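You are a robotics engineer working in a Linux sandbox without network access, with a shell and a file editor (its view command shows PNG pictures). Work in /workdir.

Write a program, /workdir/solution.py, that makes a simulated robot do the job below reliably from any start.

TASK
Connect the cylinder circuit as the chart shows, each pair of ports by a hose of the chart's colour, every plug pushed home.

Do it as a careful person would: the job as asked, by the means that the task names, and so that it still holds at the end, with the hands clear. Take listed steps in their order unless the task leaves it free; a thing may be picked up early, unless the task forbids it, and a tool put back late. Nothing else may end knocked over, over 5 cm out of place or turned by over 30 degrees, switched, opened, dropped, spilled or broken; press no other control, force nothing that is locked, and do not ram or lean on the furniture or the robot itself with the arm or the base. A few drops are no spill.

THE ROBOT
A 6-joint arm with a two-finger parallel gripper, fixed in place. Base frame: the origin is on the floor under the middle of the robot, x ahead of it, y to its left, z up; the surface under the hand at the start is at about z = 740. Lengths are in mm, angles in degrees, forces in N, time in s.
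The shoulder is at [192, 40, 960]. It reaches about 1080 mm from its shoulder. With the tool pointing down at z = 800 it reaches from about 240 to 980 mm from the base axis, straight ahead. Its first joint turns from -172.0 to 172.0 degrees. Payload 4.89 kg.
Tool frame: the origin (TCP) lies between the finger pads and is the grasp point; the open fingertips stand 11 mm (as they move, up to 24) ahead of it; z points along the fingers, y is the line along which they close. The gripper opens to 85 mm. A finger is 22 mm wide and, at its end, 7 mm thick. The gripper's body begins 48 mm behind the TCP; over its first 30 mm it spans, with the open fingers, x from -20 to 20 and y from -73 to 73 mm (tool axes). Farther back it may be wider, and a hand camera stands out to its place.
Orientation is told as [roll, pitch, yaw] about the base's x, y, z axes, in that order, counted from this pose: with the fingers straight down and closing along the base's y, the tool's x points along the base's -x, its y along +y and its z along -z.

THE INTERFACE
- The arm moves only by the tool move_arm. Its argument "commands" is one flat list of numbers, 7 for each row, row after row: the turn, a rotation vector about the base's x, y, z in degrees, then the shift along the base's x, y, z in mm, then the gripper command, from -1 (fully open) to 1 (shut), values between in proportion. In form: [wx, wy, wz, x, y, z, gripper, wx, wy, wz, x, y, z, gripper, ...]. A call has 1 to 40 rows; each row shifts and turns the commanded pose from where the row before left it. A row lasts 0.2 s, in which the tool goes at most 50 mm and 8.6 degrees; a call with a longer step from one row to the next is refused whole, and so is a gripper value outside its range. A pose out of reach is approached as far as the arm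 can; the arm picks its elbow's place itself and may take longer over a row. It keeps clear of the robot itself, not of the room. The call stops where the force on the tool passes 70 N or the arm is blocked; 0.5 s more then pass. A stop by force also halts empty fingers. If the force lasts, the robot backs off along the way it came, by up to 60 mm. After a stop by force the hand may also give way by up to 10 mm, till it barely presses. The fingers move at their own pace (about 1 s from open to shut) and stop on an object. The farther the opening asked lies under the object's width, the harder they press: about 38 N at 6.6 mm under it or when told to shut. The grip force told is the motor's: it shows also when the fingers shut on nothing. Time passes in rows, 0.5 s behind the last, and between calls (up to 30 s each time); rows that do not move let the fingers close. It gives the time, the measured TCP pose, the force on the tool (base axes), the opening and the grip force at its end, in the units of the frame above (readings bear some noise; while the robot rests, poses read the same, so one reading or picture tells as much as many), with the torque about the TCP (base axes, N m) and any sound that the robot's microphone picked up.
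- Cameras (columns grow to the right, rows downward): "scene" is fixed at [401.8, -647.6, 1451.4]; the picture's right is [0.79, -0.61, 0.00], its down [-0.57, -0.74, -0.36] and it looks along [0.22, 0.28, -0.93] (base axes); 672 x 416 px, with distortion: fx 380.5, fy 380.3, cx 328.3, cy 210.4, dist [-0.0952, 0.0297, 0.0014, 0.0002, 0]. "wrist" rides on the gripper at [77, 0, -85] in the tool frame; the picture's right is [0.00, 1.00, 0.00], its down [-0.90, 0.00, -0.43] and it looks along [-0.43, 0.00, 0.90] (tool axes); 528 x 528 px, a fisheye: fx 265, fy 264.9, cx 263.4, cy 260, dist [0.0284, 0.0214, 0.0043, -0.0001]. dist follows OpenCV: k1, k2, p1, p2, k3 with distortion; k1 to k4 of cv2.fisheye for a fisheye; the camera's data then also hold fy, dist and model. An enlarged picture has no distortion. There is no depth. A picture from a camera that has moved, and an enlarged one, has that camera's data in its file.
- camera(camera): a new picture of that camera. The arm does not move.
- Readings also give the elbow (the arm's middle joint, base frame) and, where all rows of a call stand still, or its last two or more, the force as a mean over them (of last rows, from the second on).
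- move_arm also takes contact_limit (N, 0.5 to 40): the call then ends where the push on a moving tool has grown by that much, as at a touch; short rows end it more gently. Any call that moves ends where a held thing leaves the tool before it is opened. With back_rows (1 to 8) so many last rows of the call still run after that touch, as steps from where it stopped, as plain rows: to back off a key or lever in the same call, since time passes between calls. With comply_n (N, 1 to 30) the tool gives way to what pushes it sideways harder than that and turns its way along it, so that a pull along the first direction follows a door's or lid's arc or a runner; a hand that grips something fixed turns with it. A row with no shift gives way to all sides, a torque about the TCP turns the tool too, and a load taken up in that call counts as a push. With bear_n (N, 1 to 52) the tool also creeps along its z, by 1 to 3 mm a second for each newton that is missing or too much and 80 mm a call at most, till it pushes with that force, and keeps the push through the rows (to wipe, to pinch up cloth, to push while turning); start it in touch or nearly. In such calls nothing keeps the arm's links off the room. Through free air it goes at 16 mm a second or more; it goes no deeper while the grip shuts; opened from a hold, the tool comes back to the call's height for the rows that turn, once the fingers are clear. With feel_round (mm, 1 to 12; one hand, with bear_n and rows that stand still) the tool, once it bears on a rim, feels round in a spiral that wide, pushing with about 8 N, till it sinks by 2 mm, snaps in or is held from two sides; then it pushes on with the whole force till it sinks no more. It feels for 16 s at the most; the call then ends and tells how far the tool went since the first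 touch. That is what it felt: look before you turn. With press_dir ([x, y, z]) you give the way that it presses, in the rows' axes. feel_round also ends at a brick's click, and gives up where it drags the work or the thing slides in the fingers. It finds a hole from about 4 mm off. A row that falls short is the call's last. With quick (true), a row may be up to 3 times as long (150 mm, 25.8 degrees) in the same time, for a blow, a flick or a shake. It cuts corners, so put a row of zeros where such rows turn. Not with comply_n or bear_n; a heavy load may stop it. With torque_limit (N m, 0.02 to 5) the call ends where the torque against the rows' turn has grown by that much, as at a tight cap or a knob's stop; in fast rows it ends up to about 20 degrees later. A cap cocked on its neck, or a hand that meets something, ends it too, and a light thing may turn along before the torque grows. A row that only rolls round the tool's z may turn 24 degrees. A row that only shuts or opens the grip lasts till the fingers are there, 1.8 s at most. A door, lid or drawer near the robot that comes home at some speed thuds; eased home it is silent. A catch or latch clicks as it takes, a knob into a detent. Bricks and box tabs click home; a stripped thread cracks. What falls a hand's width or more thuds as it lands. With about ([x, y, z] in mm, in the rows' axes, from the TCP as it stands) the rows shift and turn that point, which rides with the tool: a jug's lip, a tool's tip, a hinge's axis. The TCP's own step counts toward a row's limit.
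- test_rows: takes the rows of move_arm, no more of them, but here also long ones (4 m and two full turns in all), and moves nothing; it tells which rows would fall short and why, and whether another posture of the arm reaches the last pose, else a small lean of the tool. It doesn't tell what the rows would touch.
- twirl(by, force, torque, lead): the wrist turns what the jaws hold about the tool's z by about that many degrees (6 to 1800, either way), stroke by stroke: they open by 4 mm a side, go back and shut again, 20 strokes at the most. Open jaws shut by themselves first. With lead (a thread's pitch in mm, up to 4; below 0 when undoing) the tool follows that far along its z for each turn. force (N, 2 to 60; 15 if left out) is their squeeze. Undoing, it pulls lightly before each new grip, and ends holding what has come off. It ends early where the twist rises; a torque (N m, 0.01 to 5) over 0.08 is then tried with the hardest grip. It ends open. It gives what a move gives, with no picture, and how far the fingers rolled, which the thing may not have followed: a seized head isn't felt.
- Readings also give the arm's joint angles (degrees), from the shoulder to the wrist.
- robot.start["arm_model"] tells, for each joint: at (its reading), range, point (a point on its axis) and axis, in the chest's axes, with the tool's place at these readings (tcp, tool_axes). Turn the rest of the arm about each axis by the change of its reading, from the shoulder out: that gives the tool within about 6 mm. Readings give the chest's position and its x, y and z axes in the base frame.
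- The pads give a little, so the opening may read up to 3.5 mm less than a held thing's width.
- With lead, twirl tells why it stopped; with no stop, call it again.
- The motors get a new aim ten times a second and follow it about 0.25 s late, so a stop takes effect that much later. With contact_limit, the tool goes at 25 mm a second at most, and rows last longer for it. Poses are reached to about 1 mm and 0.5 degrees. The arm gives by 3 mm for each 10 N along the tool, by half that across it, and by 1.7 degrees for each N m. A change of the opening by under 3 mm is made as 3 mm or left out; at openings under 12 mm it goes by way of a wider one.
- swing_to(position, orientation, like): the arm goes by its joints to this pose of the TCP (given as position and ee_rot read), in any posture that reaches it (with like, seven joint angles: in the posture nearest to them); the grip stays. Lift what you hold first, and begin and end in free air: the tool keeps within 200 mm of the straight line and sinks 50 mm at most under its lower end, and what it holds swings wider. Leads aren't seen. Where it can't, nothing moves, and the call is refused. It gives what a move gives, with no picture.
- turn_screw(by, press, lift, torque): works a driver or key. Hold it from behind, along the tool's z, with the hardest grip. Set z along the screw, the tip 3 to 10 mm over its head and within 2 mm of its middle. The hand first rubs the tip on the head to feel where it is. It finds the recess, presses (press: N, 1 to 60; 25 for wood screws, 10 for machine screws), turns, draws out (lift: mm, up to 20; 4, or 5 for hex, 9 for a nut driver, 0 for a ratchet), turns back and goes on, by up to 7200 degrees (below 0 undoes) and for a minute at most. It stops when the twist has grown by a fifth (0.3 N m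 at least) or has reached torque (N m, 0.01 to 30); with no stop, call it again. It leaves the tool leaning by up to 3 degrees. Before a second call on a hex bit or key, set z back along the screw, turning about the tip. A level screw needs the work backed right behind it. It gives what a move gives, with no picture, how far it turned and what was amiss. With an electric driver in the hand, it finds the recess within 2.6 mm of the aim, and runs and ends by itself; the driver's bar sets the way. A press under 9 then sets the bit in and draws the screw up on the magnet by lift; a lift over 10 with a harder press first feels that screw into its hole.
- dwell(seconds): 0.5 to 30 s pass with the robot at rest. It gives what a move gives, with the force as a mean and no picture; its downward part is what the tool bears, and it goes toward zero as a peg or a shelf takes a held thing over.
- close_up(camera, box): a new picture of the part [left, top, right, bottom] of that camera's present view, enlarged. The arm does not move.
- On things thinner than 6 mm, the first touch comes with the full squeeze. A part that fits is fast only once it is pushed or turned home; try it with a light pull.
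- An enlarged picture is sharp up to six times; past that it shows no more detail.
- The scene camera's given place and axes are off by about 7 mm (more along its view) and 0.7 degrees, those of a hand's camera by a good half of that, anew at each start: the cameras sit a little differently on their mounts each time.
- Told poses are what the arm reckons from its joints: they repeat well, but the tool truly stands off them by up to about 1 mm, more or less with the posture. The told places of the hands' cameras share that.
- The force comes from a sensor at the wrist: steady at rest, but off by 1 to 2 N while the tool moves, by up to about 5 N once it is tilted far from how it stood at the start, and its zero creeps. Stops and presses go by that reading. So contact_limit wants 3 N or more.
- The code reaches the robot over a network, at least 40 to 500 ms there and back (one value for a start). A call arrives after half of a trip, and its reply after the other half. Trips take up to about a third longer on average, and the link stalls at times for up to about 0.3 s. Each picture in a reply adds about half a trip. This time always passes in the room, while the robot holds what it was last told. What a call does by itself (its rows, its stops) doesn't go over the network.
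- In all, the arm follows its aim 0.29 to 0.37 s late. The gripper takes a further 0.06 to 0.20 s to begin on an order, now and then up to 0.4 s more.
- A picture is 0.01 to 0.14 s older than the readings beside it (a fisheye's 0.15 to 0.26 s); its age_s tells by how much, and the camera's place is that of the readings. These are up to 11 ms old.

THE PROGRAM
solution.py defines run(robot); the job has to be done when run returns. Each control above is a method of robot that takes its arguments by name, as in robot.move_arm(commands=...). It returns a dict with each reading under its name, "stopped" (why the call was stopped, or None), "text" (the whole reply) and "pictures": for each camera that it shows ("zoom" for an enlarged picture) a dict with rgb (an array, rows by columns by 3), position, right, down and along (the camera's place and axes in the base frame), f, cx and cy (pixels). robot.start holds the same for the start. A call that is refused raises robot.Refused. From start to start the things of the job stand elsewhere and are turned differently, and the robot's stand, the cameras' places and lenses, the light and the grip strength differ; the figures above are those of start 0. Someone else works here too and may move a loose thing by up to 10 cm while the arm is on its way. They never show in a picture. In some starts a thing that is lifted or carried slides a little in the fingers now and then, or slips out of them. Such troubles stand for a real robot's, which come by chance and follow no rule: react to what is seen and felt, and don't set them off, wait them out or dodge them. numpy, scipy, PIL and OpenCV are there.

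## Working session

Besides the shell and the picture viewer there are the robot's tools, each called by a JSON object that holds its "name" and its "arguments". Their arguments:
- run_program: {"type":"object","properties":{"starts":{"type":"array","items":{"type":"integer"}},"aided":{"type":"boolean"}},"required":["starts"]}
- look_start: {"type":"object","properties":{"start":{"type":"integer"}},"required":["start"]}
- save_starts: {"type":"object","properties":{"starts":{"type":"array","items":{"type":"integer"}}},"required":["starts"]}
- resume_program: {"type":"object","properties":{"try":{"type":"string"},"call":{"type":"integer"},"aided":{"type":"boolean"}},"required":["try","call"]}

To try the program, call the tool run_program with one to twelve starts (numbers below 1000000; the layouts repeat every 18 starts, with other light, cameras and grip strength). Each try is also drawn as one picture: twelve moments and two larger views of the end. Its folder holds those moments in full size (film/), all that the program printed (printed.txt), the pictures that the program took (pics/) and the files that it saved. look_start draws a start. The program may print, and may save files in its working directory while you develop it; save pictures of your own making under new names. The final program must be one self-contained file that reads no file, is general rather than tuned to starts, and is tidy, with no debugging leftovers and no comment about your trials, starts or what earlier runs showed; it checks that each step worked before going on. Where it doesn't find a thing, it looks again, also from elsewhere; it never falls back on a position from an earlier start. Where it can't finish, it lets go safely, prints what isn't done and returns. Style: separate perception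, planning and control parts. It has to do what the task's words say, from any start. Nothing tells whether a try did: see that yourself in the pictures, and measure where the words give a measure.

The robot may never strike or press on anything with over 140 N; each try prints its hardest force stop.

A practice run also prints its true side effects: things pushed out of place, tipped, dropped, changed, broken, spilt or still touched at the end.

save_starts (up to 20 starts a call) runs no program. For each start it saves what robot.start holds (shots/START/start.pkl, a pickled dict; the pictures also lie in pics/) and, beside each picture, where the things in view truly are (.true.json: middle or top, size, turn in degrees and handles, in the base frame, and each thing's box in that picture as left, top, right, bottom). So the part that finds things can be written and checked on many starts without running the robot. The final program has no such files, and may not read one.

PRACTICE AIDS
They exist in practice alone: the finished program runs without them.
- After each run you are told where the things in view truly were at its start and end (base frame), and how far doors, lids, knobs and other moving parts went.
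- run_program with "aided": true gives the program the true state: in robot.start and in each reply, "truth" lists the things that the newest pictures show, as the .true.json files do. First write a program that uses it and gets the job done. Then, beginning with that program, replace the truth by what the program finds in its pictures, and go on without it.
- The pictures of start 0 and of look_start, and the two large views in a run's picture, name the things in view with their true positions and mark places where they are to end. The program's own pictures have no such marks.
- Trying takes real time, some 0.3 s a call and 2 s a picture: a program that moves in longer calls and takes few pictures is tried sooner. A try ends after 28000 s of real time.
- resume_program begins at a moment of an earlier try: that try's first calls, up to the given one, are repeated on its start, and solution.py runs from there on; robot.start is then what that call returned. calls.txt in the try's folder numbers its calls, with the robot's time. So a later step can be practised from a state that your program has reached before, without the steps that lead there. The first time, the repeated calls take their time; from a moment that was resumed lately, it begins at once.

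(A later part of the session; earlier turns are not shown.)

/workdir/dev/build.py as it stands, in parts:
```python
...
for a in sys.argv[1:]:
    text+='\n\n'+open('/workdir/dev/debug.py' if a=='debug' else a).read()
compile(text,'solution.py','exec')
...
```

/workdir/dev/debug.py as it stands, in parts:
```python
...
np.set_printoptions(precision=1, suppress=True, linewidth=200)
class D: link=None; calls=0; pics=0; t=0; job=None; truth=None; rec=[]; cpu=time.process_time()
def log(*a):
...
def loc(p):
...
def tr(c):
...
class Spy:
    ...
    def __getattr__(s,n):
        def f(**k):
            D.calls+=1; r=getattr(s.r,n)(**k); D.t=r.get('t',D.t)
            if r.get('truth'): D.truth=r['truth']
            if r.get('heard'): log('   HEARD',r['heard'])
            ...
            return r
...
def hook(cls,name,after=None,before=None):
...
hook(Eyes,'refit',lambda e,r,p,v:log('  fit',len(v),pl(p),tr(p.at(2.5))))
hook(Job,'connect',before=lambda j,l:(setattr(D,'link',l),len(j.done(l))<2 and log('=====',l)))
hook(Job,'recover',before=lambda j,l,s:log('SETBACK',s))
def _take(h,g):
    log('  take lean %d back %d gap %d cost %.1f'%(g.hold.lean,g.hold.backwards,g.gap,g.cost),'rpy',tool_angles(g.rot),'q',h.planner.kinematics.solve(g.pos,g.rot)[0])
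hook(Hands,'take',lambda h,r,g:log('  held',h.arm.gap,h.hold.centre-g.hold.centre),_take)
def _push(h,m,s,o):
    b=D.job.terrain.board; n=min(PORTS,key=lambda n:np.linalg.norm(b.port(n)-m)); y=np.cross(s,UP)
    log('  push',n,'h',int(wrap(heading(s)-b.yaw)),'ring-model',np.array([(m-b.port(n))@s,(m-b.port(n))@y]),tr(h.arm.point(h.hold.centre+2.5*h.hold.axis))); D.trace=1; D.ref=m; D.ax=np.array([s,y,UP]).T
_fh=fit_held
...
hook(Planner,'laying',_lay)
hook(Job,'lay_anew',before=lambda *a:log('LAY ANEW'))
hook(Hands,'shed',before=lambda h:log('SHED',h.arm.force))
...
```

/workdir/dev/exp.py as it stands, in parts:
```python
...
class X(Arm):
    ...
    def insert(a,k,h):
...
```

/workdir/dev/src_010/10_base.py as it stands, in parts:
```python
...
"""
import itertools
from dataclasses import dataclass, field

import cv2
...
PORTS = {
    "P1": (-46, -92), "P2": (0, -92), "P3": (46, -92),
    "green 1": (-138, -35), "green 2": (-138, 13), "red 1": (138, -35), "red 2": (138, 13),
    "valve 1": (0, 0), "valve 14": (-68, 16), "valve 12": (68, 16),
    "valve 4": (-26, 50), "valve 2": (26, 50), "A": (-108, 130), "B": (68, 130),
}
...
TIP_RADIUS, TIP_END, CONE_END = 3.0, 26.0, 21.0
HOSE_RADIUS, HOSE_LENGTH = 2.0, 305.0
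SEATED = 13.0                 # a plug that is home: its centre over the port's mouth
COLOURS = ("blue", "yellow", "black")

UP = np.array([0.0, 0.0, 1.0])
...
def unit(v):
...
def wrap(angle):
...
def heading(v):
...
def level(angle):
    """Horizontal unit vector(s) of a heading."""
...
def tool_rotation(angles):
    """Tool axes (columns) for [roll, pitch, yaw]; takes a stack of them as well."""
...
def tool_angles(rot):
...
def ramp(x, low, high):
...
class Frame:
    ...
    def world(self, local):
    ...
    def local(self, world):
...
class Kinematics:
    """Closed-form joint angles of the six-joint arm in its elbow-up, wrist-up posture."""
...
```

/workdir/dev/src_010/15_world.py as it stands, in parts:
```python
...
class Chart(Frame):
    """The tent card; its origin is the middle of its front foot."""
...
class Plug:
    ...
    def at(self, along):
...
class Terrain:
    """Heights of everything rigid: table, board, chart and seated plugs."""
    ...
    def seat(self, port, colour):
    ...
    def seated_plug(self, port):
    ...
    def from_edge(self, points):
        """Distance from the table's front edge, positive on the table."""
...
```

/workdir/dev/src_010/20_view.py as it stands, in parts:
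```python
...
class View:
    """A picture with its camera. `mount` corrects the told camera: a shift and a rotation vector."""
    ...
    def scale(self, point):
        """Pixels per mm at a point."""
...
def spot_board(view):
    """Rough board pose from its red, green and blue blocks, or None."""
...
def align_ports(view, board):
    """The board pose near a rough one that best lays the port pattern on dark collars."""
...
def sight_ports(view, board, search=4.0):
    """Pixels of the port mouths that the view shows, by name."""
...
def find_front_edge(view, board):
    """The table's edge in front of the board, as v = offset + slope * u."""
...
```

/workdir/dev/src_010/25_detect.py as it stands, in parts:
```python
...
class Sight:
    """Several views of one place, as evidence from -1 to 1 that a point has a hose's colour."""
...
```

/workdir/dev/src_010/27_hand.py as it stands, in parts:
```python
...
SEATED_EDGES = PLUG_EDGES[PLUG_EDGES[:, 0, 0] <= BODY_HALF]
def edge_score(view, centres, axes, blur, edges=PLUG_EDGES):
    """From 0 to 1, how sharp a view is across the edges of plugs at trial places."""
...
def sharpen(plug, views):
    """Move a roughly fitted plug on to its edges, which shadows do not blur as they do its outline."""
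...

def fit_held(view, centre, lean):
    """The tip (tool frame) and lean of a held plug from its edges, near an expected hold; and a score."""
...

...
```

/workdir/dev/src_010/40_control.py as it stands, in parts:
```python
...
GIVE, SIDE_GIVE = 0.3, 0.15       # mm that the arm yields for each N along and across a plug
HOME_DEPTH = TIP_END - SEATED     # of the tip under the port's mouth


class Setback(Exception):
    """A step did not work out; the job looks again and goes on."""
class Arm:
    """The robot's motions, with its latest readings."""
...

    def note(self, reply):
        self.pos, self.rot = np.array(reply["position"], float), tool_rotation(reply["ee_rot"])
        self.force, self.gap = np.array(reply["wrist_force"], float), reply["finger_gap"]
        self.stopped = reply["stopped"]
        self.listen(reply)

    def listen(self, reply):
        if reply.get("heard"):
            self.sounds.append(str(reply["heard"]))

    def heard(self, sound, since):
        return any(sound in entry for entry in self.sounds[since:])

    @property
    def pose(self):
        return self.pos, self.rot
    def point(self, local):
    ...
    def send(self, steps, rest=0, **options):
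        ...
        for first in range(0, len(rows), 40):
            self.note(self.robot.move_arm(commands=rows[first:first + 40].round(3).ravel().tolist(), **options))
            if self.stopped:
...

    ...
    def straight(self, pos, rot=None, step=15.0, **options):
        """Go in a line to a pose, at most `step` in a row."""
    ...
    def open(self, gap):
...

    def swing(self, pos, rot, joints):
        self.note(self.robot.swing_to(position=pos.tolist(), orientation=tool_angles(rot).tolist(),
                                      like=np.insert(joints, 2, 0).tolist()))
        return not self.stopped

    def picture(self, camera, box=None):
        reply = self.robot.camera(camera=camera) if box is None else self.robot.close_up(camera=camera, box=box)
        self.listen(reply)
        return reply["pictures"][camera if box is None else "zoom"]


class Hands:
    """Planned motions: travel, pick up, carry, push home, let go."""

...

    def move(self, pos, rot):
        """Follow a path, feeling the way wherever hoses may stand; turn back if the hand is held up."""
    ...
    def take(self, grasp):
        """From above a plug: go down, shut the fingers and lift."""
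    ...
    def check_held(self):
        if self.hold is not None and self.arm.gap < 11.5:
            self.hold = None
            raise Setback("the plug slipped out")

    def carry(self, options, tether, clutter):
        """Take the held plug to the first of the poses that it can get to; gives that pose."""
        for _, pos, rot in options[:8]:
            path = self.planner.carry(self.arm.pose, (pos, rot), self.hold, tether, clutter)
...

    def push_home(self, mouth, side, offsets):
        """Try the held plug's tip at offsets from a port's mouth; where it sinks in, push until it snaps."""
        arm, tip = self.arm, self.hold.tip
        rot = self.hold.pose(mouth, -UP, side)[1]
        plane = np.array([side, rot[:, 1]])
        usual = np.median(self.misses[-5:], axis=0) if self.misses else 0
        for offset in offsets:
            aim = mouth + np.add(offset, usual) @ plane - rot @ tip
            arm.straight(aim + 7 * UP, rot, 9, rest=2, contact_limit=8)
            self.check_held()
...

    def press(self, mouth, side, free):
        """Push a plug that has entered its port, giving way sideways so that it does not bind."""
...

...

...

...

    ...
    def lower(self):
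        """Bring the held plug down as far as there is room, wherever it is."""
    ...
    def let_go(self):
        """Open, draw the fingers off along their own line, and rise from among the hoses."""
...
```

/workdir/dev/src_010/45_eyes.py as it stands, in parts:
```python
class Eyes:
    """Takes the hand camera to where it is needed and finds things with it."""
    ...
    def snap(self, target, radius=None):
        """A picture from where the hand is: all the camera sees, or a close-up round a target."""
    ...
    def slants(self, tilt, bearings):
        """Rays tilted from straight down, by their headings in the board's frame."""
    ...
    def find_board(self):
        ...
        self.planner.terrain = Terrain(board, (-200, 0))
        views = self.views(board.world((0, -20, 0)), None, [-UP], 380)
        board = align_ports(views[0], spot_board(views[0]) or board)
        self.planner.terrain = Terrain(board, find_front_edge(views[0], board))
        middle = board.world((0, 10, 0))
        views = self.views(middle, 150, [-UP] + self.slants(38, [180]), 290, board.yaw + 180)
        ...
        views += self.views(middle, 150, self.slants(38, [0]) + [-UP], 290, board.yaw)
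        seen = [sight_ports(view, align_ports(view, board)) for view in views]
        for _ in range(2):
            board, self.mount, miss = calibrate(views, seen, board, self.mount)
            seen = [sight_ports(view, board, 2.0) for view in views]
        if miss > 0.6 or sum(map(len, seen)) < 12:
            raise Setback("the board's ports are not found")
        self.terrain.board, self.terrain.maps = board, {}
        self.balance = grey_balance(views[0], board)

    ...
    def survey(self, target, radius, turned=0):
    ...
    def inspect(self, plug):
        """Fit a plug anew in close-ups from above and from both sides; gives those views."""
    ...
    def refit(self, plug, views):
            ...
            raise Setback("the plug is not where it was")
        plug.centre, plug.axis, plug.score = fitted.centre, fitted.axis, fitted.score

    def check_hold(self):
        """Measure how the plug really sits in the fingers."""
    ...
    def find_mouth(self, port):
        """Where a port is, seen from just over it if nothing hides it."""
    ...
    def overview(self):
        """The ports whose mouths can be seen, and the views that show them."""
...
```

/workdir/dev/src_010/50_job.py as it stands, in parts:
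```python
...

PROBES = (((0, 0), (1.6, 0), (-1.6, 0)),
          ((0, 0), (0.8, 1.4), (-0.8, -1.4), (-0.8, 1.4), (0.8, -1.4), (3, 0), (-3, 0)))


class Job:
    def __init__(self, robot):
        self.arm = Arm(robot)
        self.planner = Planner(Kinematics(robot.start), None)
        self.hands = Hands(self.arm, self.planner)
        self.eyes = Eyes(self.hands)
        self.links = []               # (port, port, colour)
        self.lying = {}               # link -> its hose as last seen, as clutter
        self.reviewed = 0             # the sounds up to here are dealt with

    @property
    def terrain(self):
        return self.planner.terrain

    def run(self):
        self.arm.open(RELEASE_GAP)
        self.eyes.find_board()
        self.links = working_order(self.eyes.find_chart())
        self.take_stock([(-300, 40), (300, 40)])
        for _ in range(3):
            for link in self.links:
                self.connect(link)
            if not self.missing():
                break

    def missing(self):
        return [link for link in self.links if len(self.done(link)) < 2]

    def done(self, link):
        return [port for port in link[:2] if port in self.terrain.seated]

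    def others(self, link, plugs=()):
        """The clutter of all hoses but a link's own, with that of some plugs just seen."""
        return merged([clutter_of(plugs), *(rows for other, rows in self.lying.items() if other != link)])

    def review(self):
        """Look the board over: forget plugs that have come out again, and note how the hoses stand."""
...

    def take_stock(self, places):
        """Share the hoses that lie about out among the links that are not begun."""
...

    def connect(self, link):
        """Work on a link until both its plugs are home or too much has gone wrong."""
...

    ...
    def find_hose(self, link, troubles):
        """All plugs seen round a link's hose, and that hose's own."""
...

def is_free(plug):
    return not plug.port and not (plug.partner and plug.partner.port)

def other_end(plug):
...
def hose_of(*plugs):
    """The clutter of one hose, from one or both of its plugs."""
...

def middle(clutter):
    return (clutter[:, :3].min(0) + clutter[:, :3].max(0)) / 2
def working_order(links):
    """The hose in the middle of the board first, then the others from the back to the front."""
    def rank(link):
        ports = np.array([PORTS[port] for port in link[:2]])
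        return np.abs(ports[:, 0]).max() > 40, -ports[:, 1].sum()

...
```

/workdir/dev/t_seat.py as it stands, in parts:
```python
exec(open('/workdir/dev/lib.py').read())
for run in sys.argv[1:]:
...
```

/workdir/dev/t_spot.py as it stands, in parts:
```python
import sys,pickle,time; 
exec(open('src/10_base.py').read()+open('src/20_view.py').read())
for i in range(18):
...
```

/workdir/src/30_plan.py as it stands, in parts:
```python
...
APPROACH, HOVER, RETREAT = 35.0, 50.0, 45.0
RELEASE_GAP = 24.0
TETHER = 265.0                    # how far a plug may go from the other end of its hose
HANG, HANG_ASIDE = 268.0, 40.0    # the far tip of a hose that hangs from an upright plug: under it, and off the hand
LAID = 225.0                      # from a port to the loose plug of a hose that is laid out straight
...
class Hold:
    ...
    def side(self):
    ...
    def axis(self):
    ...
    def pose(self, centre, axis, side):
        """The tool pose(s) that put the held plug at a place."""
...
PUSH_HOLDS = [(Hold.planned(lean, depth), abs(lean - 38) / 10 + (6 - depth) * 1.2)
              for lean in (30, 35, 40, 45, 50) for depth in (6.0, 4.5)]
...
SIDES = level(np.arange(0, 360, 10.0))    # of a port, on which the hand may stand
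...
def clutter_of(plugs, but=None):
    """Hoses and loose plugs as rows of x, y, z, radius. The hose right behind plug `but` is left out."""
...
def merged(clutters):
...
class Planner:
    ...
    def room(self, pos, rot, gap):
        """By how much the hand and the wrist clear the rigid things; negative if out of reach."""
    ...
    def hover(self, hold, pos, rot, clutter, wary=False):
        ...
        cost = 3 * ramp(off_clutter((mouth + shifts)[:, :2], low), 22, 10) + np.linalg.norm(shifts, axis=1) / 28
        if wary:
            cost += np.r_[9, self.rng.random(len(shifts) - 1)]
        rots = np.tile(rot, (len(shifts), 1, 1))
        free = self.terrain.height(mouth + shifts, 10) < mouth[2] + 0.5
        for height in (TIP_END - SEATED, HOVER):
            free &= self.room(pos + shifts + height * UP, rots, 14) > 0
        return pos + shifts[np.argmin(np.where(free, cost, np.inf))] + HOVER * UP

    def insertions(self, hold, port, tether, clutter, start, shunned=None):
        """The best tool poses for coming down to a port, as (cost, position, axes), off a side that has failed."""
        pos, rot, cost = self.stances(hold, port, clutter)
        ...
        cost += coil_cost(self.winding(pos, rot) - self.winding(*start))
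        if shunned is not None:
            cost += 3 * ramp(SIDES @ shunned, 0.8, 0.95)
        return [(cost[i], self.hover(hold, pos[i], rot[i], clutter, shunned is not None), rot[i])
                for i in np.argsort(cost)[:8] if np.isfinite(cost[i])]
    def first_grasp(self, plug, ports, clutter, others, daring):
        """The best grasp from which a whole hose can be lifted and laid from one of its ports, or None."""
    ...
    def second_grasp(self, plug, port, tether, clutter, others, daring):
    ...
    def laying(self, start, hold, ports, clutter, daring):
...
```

```bash
cd /workdir && cat > dev/ed.py <<'E'
class Ed:
    def __init__(s,p): s.p='/workdir/'+p; s.s=open(s.p).read()
    def rep(s,a,b):
        assert s.s.count(a)==1,(s.s.count(a),a); s.s=s.s.replace(a,b)
    def between(s,a,b,new):
        i=s.s.index(a); j=s.s.index(b,i) if b else len(s.s); s.s=s.s[:i]+new+s.s[j:]
    def __enter__(s): return s
    def __exit__(s,t,*a):
        if t is None: open(s.p,'w').write(s.s)
E
python3 - <<'E'
exec(open('dev/ed.py').read())
with Ed('src/10_base.py') as e:
    e.rep("import itertools\n","import itertools\nfrom collections import Counter\n")
with Ed('src/27_hand.py') as e:
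    e.rep('''def fit_held(''','''def fit_height(plug, views):
    """How far over its place at home a port's plug stands, and a score."""
    heights = np.arange(-2, 12, 0.25)
    centres, axes = plug.centre + np.outer(heights, UP), np.tile(-UP, (len(heights), 1))
    scores = np.mean([edge_score(view, centres, axes, 0.5, SEATED_EDGES) for view in views], 0)
    return heights[scores.argmax()], scores.max()


def fit_held(''')
with Ed('src/30_plan.py') as e:
    e.rep('''        for height in (TIP_END - SEATED, HOVER):
            free &= self.room(pos + shifts + height * UP, rots, 14) > 0
''','''        free &= self.terrain.height(mouth - OVERRUN * shifts, 10) < mouth[2] + 0.5
        for share, height in ((1, HOVER), (1, HOME_DEPTH), (-OVERRUN, HOME_DEPTH)):
            free &= self.room(pos + share * shifts + height * UP, rots, 14) > 0
''')
    e.rep("RELEASE_GAP = 24.0\n","RELEASE_GAP = 24.0\nOVERRUN = 0.5                     # of the way by which a plug comes in from the side, to brush hoses off the port\n")
with Ed('src/10_base.py') as e:
    e.rep("COLOURS = (","HOME_DEPTH = TIP_END - SEATED     # and its tip under the mouth\nCOLOURS = (")
    e.rep("SEATED = 13.0                 # a plug","SEATED = 13.0                     # a plug")
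with Ed('src/40_control.py') as e:
    e.rep("HOME_DEPTH = TIP_END - SEATED     # of the tip under the port's mouth\n","")
    e.between("    def note(self","    def heard(",'''    def note(self, reply):
        self.pos, self.rot = np.array(reply["position"], float), tool_rotation(reply["ee_rot"])
        self.force, self.gap = np.array(reply["wrist_force"], float), reply["finger_gap"]
        self.stopped = reply["stopped"]

    def call(self, control, **arguments):
        try:
            reply = getattr(self.robot, control)(**arguments)
        except self.robot.Refused as refusal:
            raise Setback(f"the robot refused: {refusal}") from None
        if reply.get("heard"):
            self.sounds.append(str(reply["heard"]))
        return reply

''')
    e.rep("self.robot.move_arm(commands=","self.call(\"move_arm\", commands=")
    e.between("    def swing(","class Hands:",'''    def swing(self, pos, rot, joints):
        self.note(self.call("swing_to", position=pos.tolist(), orientation=tool_angles(rot).tolist(),
                            like=np.insert(joints, 2, 0).tolist()))

    def picture(self, camera, box=None):
        if box is None:
            return self.call("camera", camera=camera)["pictures"][camera]
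        return self.call("close_up", camera=camera, box=box)["pictures"]["zoom"]


''')
    e.rep('''        if self.hold is not None and self.arm.gap < 11.5:
            self.hold = None
            raise''','''        if self.hold is not None and self.arm.gap < 11.5:
            if self.arm.gap < 1.5:
                self.hold = None
            raise''')
    e.rep("for _, pos, rot in options[:8]:","for _, pos, rot in options[:12]:")
    e.rep('''        for offset in offsets:
            aim = mouth + np.add(offset, usual) @ plane - rot @ tip
''','''        self.brush(mouth - rot @ tip + 2.5 * UP, rot)
        for offset in offsets:
            aim = mouth + np.add(offset, usual) @ plane - rot @ tip
''')
    e.rep('''    def press(self''','''    def brush(self, pos, rot):
        """If the hand waits to one side of a pose, come down there and sweep through it, pushing hoses away."""
        aside = (self.arm.pos - pos) * (1, 1, 0)
        if np.linalg.norm(aside) > 10 and self.arm.straight(pos + aside, rot, 5, contact_limit=6):
            self.arm.straight(pos - OVERRUN * aside, rot, 3, contact_limit=5)

    def press(self''')
with Ed('src/45_eyes.py') as e:
    e.rep('''        views = self.views(board.world((0, -20, 0)), None, [-UP], 380)
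        board = align_ports(views[0], spot_board(views[0]) or board)
        self.planner.terrain = Terrain(board, find_front_edge(views[0], board))
''','''        for view in self.views(board.world((0, -20, 0)), None, [-UP], 380):
            board = align_ports(view, spot_board(view) or board)
            self.planner.terrain = Terrain(board, find_front_edge(view, board))
''')
    e.rep('''        seen = [sight_ports(view, align_ports(view, board)) for view in views]
''','''        seen = [sight_ports(view, align_ports(view, board)) for view in views]
        if sum(len(ports) > 3 for ports in seen) < 3:
            raise Setback("the board's ports are not found")
''')
    e.rep('''        if miss > 0.6 or sum(map(len, seen)) < 12:
            raise Setback("the board's ports are not found")
''','''        if miss > 0.6:
            raise Setback("the board's ports do not fit")
''')
    e.rep('''        plug.centre, plug.axis, plug.score = fitted.centre, fitted.axis, fitted.score
''','''        plug.centre, plug.axis, plug.score = fitted.centre, fitted.axis, fitted.score
        sharpen(plug, views)
''')
    e.s+='''
    def seat_height(self, port, views):
        """How far a port's plug is from home, by a closer look if the views leave a doubt; None if it is out."""
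        plug = self.terrain.seated_plug(port)
        height, score = fit_height(plug, views)
        if height > 1.0 or score < 0.35:
            views = self.views(plug.centre, 40, self.slants(44, (30, 150, 270)), 300)
            if any(port in sight_ports(view, self.terrain.board, 2.0) for view in views):
                return None
            if len(views) > 1:
                height = fit_height(plug, views)[0]
        return height
'''
with Ed('src/50_job.py') as e:
    e.between("PROBES =","    def take_stock(",'''PROBES = (((0, 0), (1.6, 0), (-1.6, 0)),
          ((0, 0), (0.8, 1.4), (-0.8, -1.4), (-0.8, 1.4), (0.8, -1.4), (3, 0), (-3, 0)))
PROUD = 1.7                       # a plug that stands higher than this is not home
PATIENCE = 7                      # steps on one link before the others get their turn


class Job:
    def __init__(self, robot):
        self.arm = Arm(robot)
        self.planner = Planner(Kinematics(robot.start), None)
        self.hands = Hands(self.arm, self.planner)
        self.eyes = Eyes(self.hands)
        self.links = []               # (port, port, colour)
        self.lying = {}               # link -> its hose as last seen, as clutter
        self.heights = {}             # port -> how far its plug was seen to be from home
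        self.steps = Counter()        # link -> the steps taken on it
        self.stuck = Counter()        # link -> those since one of its plugs last went in
        self.reviewed = 0             # the sounds up to here are dealt with

    @property
    def terrain(self):
        return self.planner.terrain

    def run(self):
        try:
            self.arm.open(RELEASE_GAP)
            persist(self.eyes.find_board)
            self.links = working_order(persist(self.eyes.find_chart))
            self.planner.pairs = {a: b for link in self.links for a, b in (link[:2], link[1::-1])}
            self.take_stock([(-300, 40), (300, 40)])
            while self.missing() and min(self.steps[link] for link in self.missing()) < 3 * PATIENCE:
                self.advance(min(self.missing(), key=lambda link: self.steps[link] // PATIENCE))
        except Setback as setback:
            print(f"Not done: {setback}.")
        for a, b, colour in self.missing():
            print(f"Not done: the {colour} hose from {a} to {b}.")

    def missing(self):
        return [link for link in self.links if len(self.done(link)) < 2 or self.proud(link)]

    def done(self, link):
        return [port for port in link[:2] if port in self.terrain.seated]

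    def proud(self, link):
        return [port for port in self.done(link) if self.heights.get(port, 0) > PROUD]

    def daring(self, link):
        """How far to stray from the best plans, which grows as they fail."""
        return int(np.clip(self.steps[link] - len(self.done(link)) - 2, 0, 5))

    def others(self, link, plugs=()):
        """The clutter of all hoses but a link's own, with that of some plugs just seen."""
        return merged([clutter_of(plugs), *(rows for other, rows in self.lying.items() if other != link)])

    def around(self, link, plugs, plug):
        """The clutter round a plug that is to be taken: what was just seen, and the other links' loops."""
        loops = (rows for other, rows in self.lying.items() if other != link and self.done(other))
        return merged([clutter_of(plugs, plug), *loops])

    def advance(self, link):
        """Take the next step on a link."""
        self.steps[link] += 1
        self.stuck[link] += 1
        try:
            if not self.done(link):
                self.first_end(link)
            elif len(self.done(link)) == 2:
                self.reseat(link, self.proud(link)[0])
            elif self.stuck[link] % 4:
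                self.second_end(link)
            else:
                self.lay_anew(link)
        except Setback as setback:
            self.recover(setback)
        self.hands.let_go()
        if len(self.done(link)) == 2 or self.arm.heard("pop", self.reviewed):
            self.review()

    def recover(self, setback):
        if self.hands.hold is not None:
            self.hands.lower()

    def review(self):
        """Look the board over: which plugs have come out again or are not home, and how the hoses stand."""
        if self.arm.heard("pop", self.reviewed) or not self.missing():
            self.heights = {}
        self.reviewed = len(self.arm.sounds)
        open_ports, views = self.eyes.overview()
        if len(views) < 2:
            return
        for port in list(self.terrain.seated):
            if port not in open_ports and port not in self.heights:
                self.heights[port] = self.eyes.seat_height(port, views)
            if port in open_ports or self.heights[port] is None:
                self.terrain.seat(port, None)
        plugs = {plug.port: plug for plug in Sight(views, self.terrain).survey()}
        for link in self.links:
            if self.done(link):
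                self.lying[link] = hose_of(*(plugs[port] for port in self.done(link)))

''')
    e.between("    def connect(","def is_free(",'''    def find_hose(self, link):
        """All plugs seen round a link's hose, and that hose's own."""
        colour = link[2]
        if link not in self.lying:
            self.take_stock([(u, v) for u in (-300, 300) for v in (-60, 160)] + [(0, 0)])
        if link not in self.lying:
            raise Setback(f"no {colour} hose is found")
        target = middle(self.lying.pop(link))
        plugs = self.eyes.survey(target, 170, 40 * self.daring(link))
        doubt = any(other[2] == colour and len(self.done(other)) == 1 for other in self.links)
        ends = [p for p in plugs if p.colour == colour and is_free(p) and (p.partner or not doubt)]
        if not ends:
            raise Setback(f"the {colour} hose is not where it was")
        plug = min(ends, key=lambda p: np.linalg.norm(middle(hose_of(p)) - target) + 30 * (p.partner is None))
        self.lying[link] = hose_of(plug)
        return plugs, list(filter(None, (plug, plug.partner)))

    def find_loose_end(self, link):
        """All plugs seen round a half-connected hose, and its loose one."""
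        port, again = self.done(link)[0], (self.stuck[link] - 1) % 4
        target = self.terrain.board.port(port)
        if link in self.lying:
            known = self.lying[link][:, :3]
            target = (target + known[np.linalg.norm(known - target, axis=1).argmax()]) / 2
        plugs = self.eyes.survey(target, 170 + 35 * again, 40 * again)
        seated = next((p for p in plugs if p.port == port), None)
        if seated is not None and len(seated.hose) > 20:
            self.lying[link] = hose_of(seated)
        if seated is None or seated.partner is None or seated.partner.port:
            raise Setback(f"the other end of the {link[2]} hose is not found")
        return plugs, seated.partner

    def first_end(self, link):
        """Take a free hose by one plug and lay it from a port, or else move that plug somewhere handier."""
        planner, daring = self.planner, self.daring(link)
        plugs, ends = self.find_hose(link)
        others = self.others(link, [p for p in plugs if p not in ends])

        def effort(end):
            grasps = planner.grasps(end, PUSH_HOLDS, self.around(link, plugs, end), daring)
            reach = np.linalg.norm(end.centre - planner.kinematics.base)
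            risk = 2 * ramp(self.terrain.from_edge(end.centre), 90, 30)
            return risk + (grasps[0].cost if grasps else 50 + reach / 20)

        plug = (min if self.stuck[link] % 3 else max)(ends, key=effort)
        views = self.eyes.inspect(plug)
        clutter, tether = self.around(link, plugs, plug), other_end(plug)
        direct = planner.first_grasp(plug, link[:2], clutter, others, daring)
        self.pick(link, plug, direct or planner.relocation(plug, tether, clutter, others, daring), views)
        if not (direct and self.lay(link, others)):
            self.put_down(link, tether, others)

    def second_end(self, link):
        """Take a half-connected hose's loose plug to its port, or else move it somewhere handier."""
        planner, daring = self.planner, self.daring(link)
        plugs, plug = self.find_loose_end(link)
        port = self.planner.pairs[self.done(link)[0]]
        views = self.eyes.inspect(plug)
        others = self.others(link, [p for p in plugs if p not in (plug, plug.partner)])
        clutter, tether = self.around(link, plugs, plug), other_end(plug)
        direct = planner.second_grasp(plug, port, tether, clutter, others, daring)
        self.pick(link, plug, direct or planner.relocation(plug, tether, clutter, others, daring), views)
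        if not (direct and self.plug_in(link, port, tether, others)):
            self.put_down(link, tether, others)

    def lay_anew(self, link):
        """Draw a half-connected hose's seated plug out again and lay the hose out afresh."""
        port, others, daring = self.done(link)[0], self.others(link), self.daring(link)
        self.draw_out(link, port, lambda plug, clutter: self.planner.first_grasp(plug, link[:2], clutter, others, daring))
        if not self.lay(link, others):
            self.put_down(link, self.terrain.board.port(port), others)

    def reseat(self, link, port):
        """Draw out a plug that something keeps from going home, and put it in again from the side."""
        others, daring = self.others(link), self.daring(link)
        tether = self.terrain.seated_plug(self.planner.pairs[port]).at(-CONE_END)
        self.draw_out(link, port,
                      lambda plug, clutter: self.planner.second_grasp(plug, port, tether, clutter, others, daring))
        if not self.plug_in(link, port, tether, others, wary=True):
            self.put_down(link, tether, others)

    def draw_out(self, link, port, plan):
        """Take a port's plug with the grasp that `plan` finds for it among the clutter."""
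        plug, own = self.terrain.seated_plug(port), self.lying.get(link, merged([]))
        plug.centre += self.heights.get(port, 0) * UP
        clutter = merged([own[np.linalg.norm(own[:, :3] - plug.centre, axis=1) > 45], self.others(link)])
        self.terrain.seat(port, None)
        try:
            self.pick(link, plug, plan(plug, clutter), None)
        except Setback:
            if self.hands.hold is None:
                self.terrain.seat(port, plug.colour)
            raise
        self.reviewed = len(self.arm.sounds)

    def pick(self, link, plug, grasp, views):
        """Go to a plug, see once more where it is, take it and see how it is held."""
        if grasp is None:
            raise Setback("the plug cannot be gripped")
        self.arm.open(grasp.gap)
        self.hands.travel(grasp.above, grasp.rot)
        if views is not None:
            expected = plug.centre
            self.eyes.refit(plug, views + [self.eyes.snap(plug.centre, 35)])
            grasp.pos = grasp.pos + plug.centre - expected
        self.hands.take(grasp)
        if grasp.hold.pushable:
            self.eyes.check_hold()

    def lay(self, link, clutter):
        """Lay the held hose out from one of its ports and plug it in there; gives False if there is no way."""
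        hold = self.hands.hold
        plan = hold.pushable and self.planner.laying(self.arm.pose, hold, link[:2], clutter, self.daring(link))
        if not plan:
            return False
        port, spot, path = plan
        self.lying.pop(link, None)
        self.hands.move(*path)
        self.lying[link] = hose_between(self.terrain.board.port(port), spot)
        if not self.plug_in(link, port, spot, clutter, there=True):
            self.put_down(link, spot, clutter)
        return True

    def plug_in(self, link, port, tether, clutter, there=False, wary=False):
        """Bring the held plug to a port, unless it is there, and push it home; gives whether it snapped in."""
        arm, hands, eyes = self.arm, self.hands, self.eyes
        for offsets in PROBES:
            if not there:
                options = self.planner.insertions(hands.hold, port, tether, clutter, arm.pose, wary)
                if not (hands.hold.pushable and options):
                    break
                hands.carry(options, tether, clutter)
            eyes.check_hold()
            if hands.hold.pushable and hands.push_home(eyes.find_mouth(port), offsets):
                self.terrain.seat(port, link[2])
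                self.heights.pop(port, None)
                self.stuck[link] = 0
                return True
            there, wary = False, True
        return False

    def put_down(self, link, tether, clutter):
        self.hands.put_down(tether, clutter)
        self.lying[link] = hose_between(tether, self.arm.pos)


def persist(step, times=3):
    """The result of a step that may take more than one go."""
    for _ in range(times - 1):
        try:
            return step()
        except Setback:
            continue
    return step()


''')
    e.rep('''def middle(clutter):''','''def hose_between(start, end):
    return np.c_[np.linspace(start, end, 40), np.full(40, HOSE_RADIUS)]


def middle(clutter):''')
    e.rep('''"""The hose in the middle of the board first, then the others from the back to the front."""''','''"""The links that reach the middle of the board before the others, each lot from the back to the front."""''')
    e.rep("np.abs(ports[:, 0]).max() > 40","np.abs(ports[:, 0]).min() > 40")
with Ed('src/30_plan.py') as e:
    e.rep('''start, shunned=None):
        """The best tool poses for coming down to a port, as (cost, position, axes), off a side that has failed."""''','''start, wary=False):
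        """The best tool poses for coming down to a port, as (cost, position, axes).

        After a failure, `wary` turns the hand to another side and has the plug come in from beside the port.
        """''')
    e.rep('''        if shunned is not None:
            cost += 3 * ramp(SIDES @ shunned, 0.8, 0.95)
''','''        if wary:
            cost += 3 * ramp(SIDES @ start[1] @ hold.side, 0.8, 0.95)
''')
    e.rep("clutter, shunned is not None), rot[i])","clutter, wary), rot[i])")
with Ed('src/40_control.py') as e:
    e.rep("def push_home(self, mouth, side, offsets):","def push_home(self, mouth, offsets):")
    e.rep("        rot = self.hold.pose(mouth, -UP, side)[1]\n","        side = unit(arm.rot @ self.hold.side * (1, 1, 0))\n        rot = self.hold.pose(mouth, -UP, side)[1]\n")
with Ed('dev/debug.py') as e:
    e.rep("hook(Job,'connect',before=lambda j,l:(setattr(D,'link',l),len(j.done(l))<2 and log('=====',l)))","hook(Job,'advance',before=lambda j,l:(D.link!=l and log('=====',l),setattr(D,'link',l)))")
    e.rep("before=lambda j,l,s:log('SETBACK',s))","before=lambda j,s:log('SETBACK',s))")
    e.rep("log('  held',h.arm.gap,","log('  held',h.arm.gap,D.ff,")
    e.rep("            if r.get('truth')","            D.ff=r.get('finger_force',D.ff)\n            if r.get('truth')")
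    e.rep("class D: link=None;","class D: link=None; ff=0;")
    e.rep("def _push(h,m,s,o):\n    b=","def _push(h,m,o):\n    s=unit(h.arm.rot@h.hold.side*(1,1,0)); b=")
    e.rep("'ring-model',","'from',((h.arm.point(h.hold.tip)-m)@b.axes)[:2].round(),'ring-model',")
    e.rep("hook(Job,'lay_anew'","""hook(Job,'reseat',before=lambda j,l,p:log('RESEAT',p))
_fhh=fit_height
def fit_height(p,v):
    r=_fhh(p,v)
    if r[0]>1 or r[1]<.35 or v[0].scale(p.centre)>2.5: log('  HEIGHT',p.port,len(v),'%.2f s%.2f'%r,'close' if v[0].scale(p.centre)>2.5 else '',tr(p.at(2.5)))
    return r
hook(Job,'lay_anew'""")
E
python3 dev/build.py debug
```

```text
2130 lines
```

```bash
cd /workdir && cat > dev/dry.py <<'E'
# dry.py start [seed]: the job on a kinematic stand-in, to test the planner and the logic
exec(open('/workdir/dev/lib.py').read())
import json,copy
S=int(sys.argv[1]); rng=np.random.default_rng(int(sys.argv[2]) if len(sys.argv)>2 else 0)
st=pickle.load(open(f'/workdir/shots/{S}/start.pkl','rb')); B=spot_board(View(st['pictures']['scene'])) or spot_board(View(st['pictures']['wrist']))
B.yaw=-135.; LINKS=[('P1','green 1','blue'),('P2','valve 1','blue'),('P3','red 1','blue'),('green 2','valve 14','yellow'),('red 2','valve 12','yellow'),('valve 4','A','black'),('valve 2','B','black')]
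th=json.load(open(f'/workdir/shots/{S}/pics/000_scene.true.json'))['things']; W=[]
def pair(col,a,b,ax):
    p,q=Plug(col,a,ax),Plug(col,b,ax); p.partner,q.partner=q,p; p.sureness=q.sureness=.9; W.extend([p,q]); shape(p)
def shape(p,side=None):
    q=p.partner; a,b=p.at(-21),q.at(-21); t=np.linspace(0,1,60)[:,None]
    if p.port and q.port:
        n=unit(np.cross(UP,b-a)); n=n*(-np.sign(n@(p.side+q.side)+rng.normal()*.3)); h=(a+b)/2+np.cos(np.pi*t)*(a-b)/2+np.sin(np.pi*t)**.7*n*115+UP*25*np.abs(np.sin(2*np.pi*t))
    else:
        for k in np.arange(20,260,5.):
            c,d=a-k*p.axis*(.5 if p.port else 1),b-k*q.axis*(.5 if q.port else 1); h=(1-t)**3*a+3*t*(1-t)**2*c+3*t*t*(1-t)*d+t**3*b
            if np.linalg.norm(np.diff(h,axis=0),axis=1).sum()>280: break
        if not(p.port or q.port): h[3:-3,2]=742
    p.hose,q.hose=h,h[::-1]
for i in range(0,15,3):
    if i+2>=len(th) or 'plug' in th[i]['name'] or 'plug' not in th[i+2]['name'] or 'plug' not in th[i+1]['name']: print('odd truth'); continue
    h,a,b=(np.array(x['centre']) for x in th[i:i+3]); ax=unit(((a+b)/2-h)*(1,1,0)); pair(th[i]['name'].split()[0],a-2.5*ax,b-2.5*ax,ax)
for col,a,b,hd in (('yellow',(222.5,38.7),(240.4,-1.5),-155),('black',(294.7,184),(279.5,142.8),158)):
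    if sum(p.colour==col for p in W)<4: pair(col,B.world((*a,-41.2)),B.world((*b,-41.2)),level(hd+B.yaw))
class Ref(Exception): pass
class Fake:
    Refused=Ref; start=st
    def __init__(s): s.pos=np.array(st['position'],float); s.rot=tool_rotation(st['ee_rot']); s.gap=85; s.held=None; s.t=0; s.calls=0; s.low=0
    def rep(s,h=None): s.calls+=1; return dict(position=s.pos.copy(),ee_rot=tool_angles(s.rot),wrist_force=[0,0,0],finger_gap=s.gap,stopped=None,heard=h)
    def swing_to(s,position,orientation,like): out('swing'); s.pos=np.array(position); s.rot=tool_rotation(orientation); return s.rep()
    def move_arm(s,commands,**k):
        heard=None
        for r in np.reshape(commands,(-1,7)):
            s.rot=Rotation.from_rotvec(r[:3],degrees=True).as_matrix()@s.rot; s.pos=s.pos+r[3:6]; s.t+=max(.2,np.linalg.norm(r[3:6])/25 if k else 0)
            if r[6]>.9 and s.held is None:
                s.held=min(W,key=lambda p:np.linalg.norm(p.centre-s.pos-s.rot@(0,0,15))); s.loc=((s.held.centre-s.pos)@s.rot,s.held.axis@s.rot); s.gap=14; s.was=s.held.port; s.held.port=None
            if r[6]<.9:
                if s.held:
                    p=s.held; s.held=None
                    if not p.port: p.centre[2]=J.terrain.height(p.centre)+7; p.axis=unit(level(heading(p.axis)+rng.normal()*8))
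                    shape(p)
                s.gap=(1-r[6])*42.5
            if s.held:
                p=s.held; p.centre=s.pos+s.rot@s.loc[0]; p.axis=s.rot@s.loc[1]
                near=[n for n in PORTS if np.linalg.norm(B.port(n)+13*UP-p.centre)<2.6]
                if not near: s.was=None
                if near and not p.port and not s.was: p.port=near[0]; heard='snap'; p.side=s.rot@J.hands.hold.side
            if J.terrain and J.terrain.chart:
                rm=J.planner.room(s.pos[None],s.rot[None],s.gap)[0]
                if rm<-5 and s.calls!=s.low: s.low=s.calls; out('ROOM %.0f'%rm)
        s.t+=.7; return s.rep(heard)
F=Fake(); J=Job(F); O=[]
def out(*a): O.append(' '.join(str(x) for x in a))
def L(p): return tuple(int(x) for x in B.local(p)[:2])
Eyes.snap=lambda *a:None; Eyes.check_hold=lambda e:None; Eyes.refit=lambda *a:None; Eyes.find_mouth=lambda e,p:B.port(p); Eyes.seat_height=lambda *a:0
def fb(e): e.planner.terrain=Terrain(B,(-195,0),Chart(B.world((0,rng.uniform(205,250),-48.2)),B.yaw))
Eyes.find_board=fb; Eyes.find_chart=lambda e:LINKS
def seen(t,r):
    c=copy.deepcopy(W); k=[p for p in c if p.port or np.linalg.norm((p.centre-t)[:2])<r]
    for p in k:
        if p.partner not in k: p.partner=None
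    return k
def sv(e,t,r,turned=0):
    n=len(e.views(t,r,e.slants(24,np.array([90,210,330])+turned),200+r))
    if n<3: out('views',n)
    return seen(t,r+30)
Eyes.survey=sv; Eyes.overview=lambda e:(set(),e.views(B.world((0,10,0)),185,e.slants(22,(90,210,330)),390))
Sight.survey=lambda s:seen(B.origin,400)
_ins=Eyes.inspect
def ins(e,p):
    v=_ins(e,p)
    if len(v)<2: out('insviews',len(v))
    return v
Eyes.inspect=ins
_pi=Job.plug_in
def pi(j,link,port,tether,clutter,there=False,wary=False):
    h=j.hands.hold
    if there:
        m=B.port(port); phi=heading(tether-m); tw=wrap(phi+180-heading(j.arm.rot@h.side)); q=F.held.partner
        D=min(np.linalg.norm((tether-m)[:2]),225-.6*abs(tw))-15+rng.normal()*14; q.centre=m+D*level(phi)+(-.2*tw+rng.normal()*16)*level(phi+90); q.centre[2]=j.terrain.height(q.centre,5)+10
        q.axis=unit(level(phi+.43*tw+rng.normal()*15)-rng.uniform(0,.6)*UP); out('|',port,'phi%d tw%d'%(wrap(phi-B.yaw),tw),L(q.centre))
    r=_pi(j,link,port,tether,clutter,there,wary); out('' if there else port,'h%d'%wrap(heading(j.arm.rot@h.side)-B.yaw),'' if r else 'FAIL'); return r
Job.plug_in=pi
_rc=Job.recover; Job.recover=lambda j,s:(out('!!',s),_rc(j,s))
_pd=Job.put_down; Job.put_down=lambda j,*a:(_pd(j,*a),out('PUT',L(j.arm.pos)))
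_la=Job.lay_anew; Job.lay_anew=lambda j,*a:(out('ANEW'),_la(j,*a))
t=time.process_time(); J.run(); print(S,L(J.planner.kinematics.base),'steps',sum(J.steps.values()),'t%d cpu%d'%(F.t,time.process_time()-t),' '.join(O))
E
export OMP_NUM_THREADS=1 OPENBLAS_NUM_THREADS=1; time (python3 dev/dry.py 4 & python3 dev/dry.py 12; wait)
```

```text
12 (160, -726) steps 14 t1110 cpu25 ROOM -inf swing | valve 4 phi155 tw20 (-206, 127)  h-45  A h-154  ROOM -inf | valve 2 phi25 tw-60 (188, 155)  h-94  B h-5  | valve 1 phi24 tw-19 (194, 53)  h-135  P2 h-34  ROOM -inf | valve 14 phi155 tw19 (-236, 104) ROOM -5 ROOM -10  h-44  green 2 h-154  | valve 12 phi45 tw-39 (214, 159)  h-95  red 2 h-25  | green 1 phi145 tw79 (-244, 77)  h-114  P1 h-95  | red 1 phi-5 tw-40 (320, -45)  h-144  P3 h-95 
4 (166, -609) steps 16 t1286 cpu29 | A phi175 tw59 (-279, 146)  h-104 FAIL PUT (-368, -32) | A phi175 tw60 (-299, 143)  h-65  valve 4 h-115  | B phi-5 tw-79 (228, 94)  h-105  valve 2 h-55  | valve 1 phi24 tw-19 (172, 79)  h-135  P2 h-34  | valve 14 phi-165 tw59 (-260, -12) ROOM -5 ROOM -10  h-44  green 2 h-155  | valve 12 phi45 tw-40 (196, 135)  h-94  red 2 h-35  | green 1 phi145 tw80 (-257, 71)  h-155 FAIL PUT (-272, -49) | green 1 phi145 tw80 (-252, 67)  h-115  P1 h-75  | red 1 phi-5 tw-40 (346, -23)  h-144  P3 h-94 
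real	0m30.766s
user	0m54.474s
sys	0m1.989s
```

```bash
cd /workdir && python3 - <<'E'
exec(open('dev/ed.py').read())
with Ed('dev/dry.py') as e:
    e.rep("out('ROOM %.0f'%rm)","out('ROOM %.0f'%rm,'/'.join(f.name for f in traceback.extract_stack()[-7:-3] if f.name not in('send','straight','shift','follow')))")
    e.rep("import json,copy","import json,copy,traceback")
    e.rep("'' if r else 'FAIL')","'' if r else 'FAIL%s'%(F.held.centre-j.arm.point(h.centre)))")
E
export OMP_NUM_THREADS=1 OPENBLAS_NUM_THREADS=1; time (python3 dev/dry.py 4 & python3 dev/dry.py 12; wait)
```

```text
12 (160, -726) steps 14 t1110 cpu25 ROOM -inf pick/travel swing | valve 4 phi155 tw20 (-206, 127)  h-45  A h-154  ROOM -inf advance/let_go | valve 2 phi25 tw-60 (188, 155)  h-94  B h-5  | valve 1 phi24 tw-19 (194, 53)  h-135  P2 h-34  ROOM -inf views/travel/move | valve 14 phi155 tw19 (-236, 104) ROOM -5 push_home/press ROOM -10 push_home/press  h-44  green 2 h-154  | valve 12 phi45 tw-39 (214, 159)  h-95  red 2 h-25  | green 1 phi145 tw79 (-244, 77)  h-114  P1 h-95  | red 1 phi-5 tw-40 (320, -45)  h-144  P3 h-95 
4 (166, -609) steps 16 t1286 cpu30 | A phi175 tw59 (-279, 146)  h-104 FAIL[ 3.47  2.   -0.  ] PUT (-368, -32) | A phi175 tw60 (-299, 143)  h-65  valve 4 h-115  | B phi-5 tw-79 (228, 94)  h-105  valve 2 h-55  | valve 1 phi24 tw-19 (172, 79)  h-135  P2 h-34  | valve 14 phi-165 tw59 (-260, -12) ROOM -5 push_home/press ROOM -10 push_home/press  h-44  green 2 h-155  | valve 12 phi45 tw-40 (196, 135)  h-94  red 2 h-35  | green 1 phi145 tw80 (-257, 71)  h-155 FAIL[ 3.76 -1.37 -0.  ] PUT (-272, -49) | green 1 phi145 tw80 (-252, 67)  h-115  P1 h-75  | red 1 phi-5 tw-40 (346, -23)  h-144  P3 h-94 
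real	0m31.178s
user	0m55.345s
sys	0m2.131s
```

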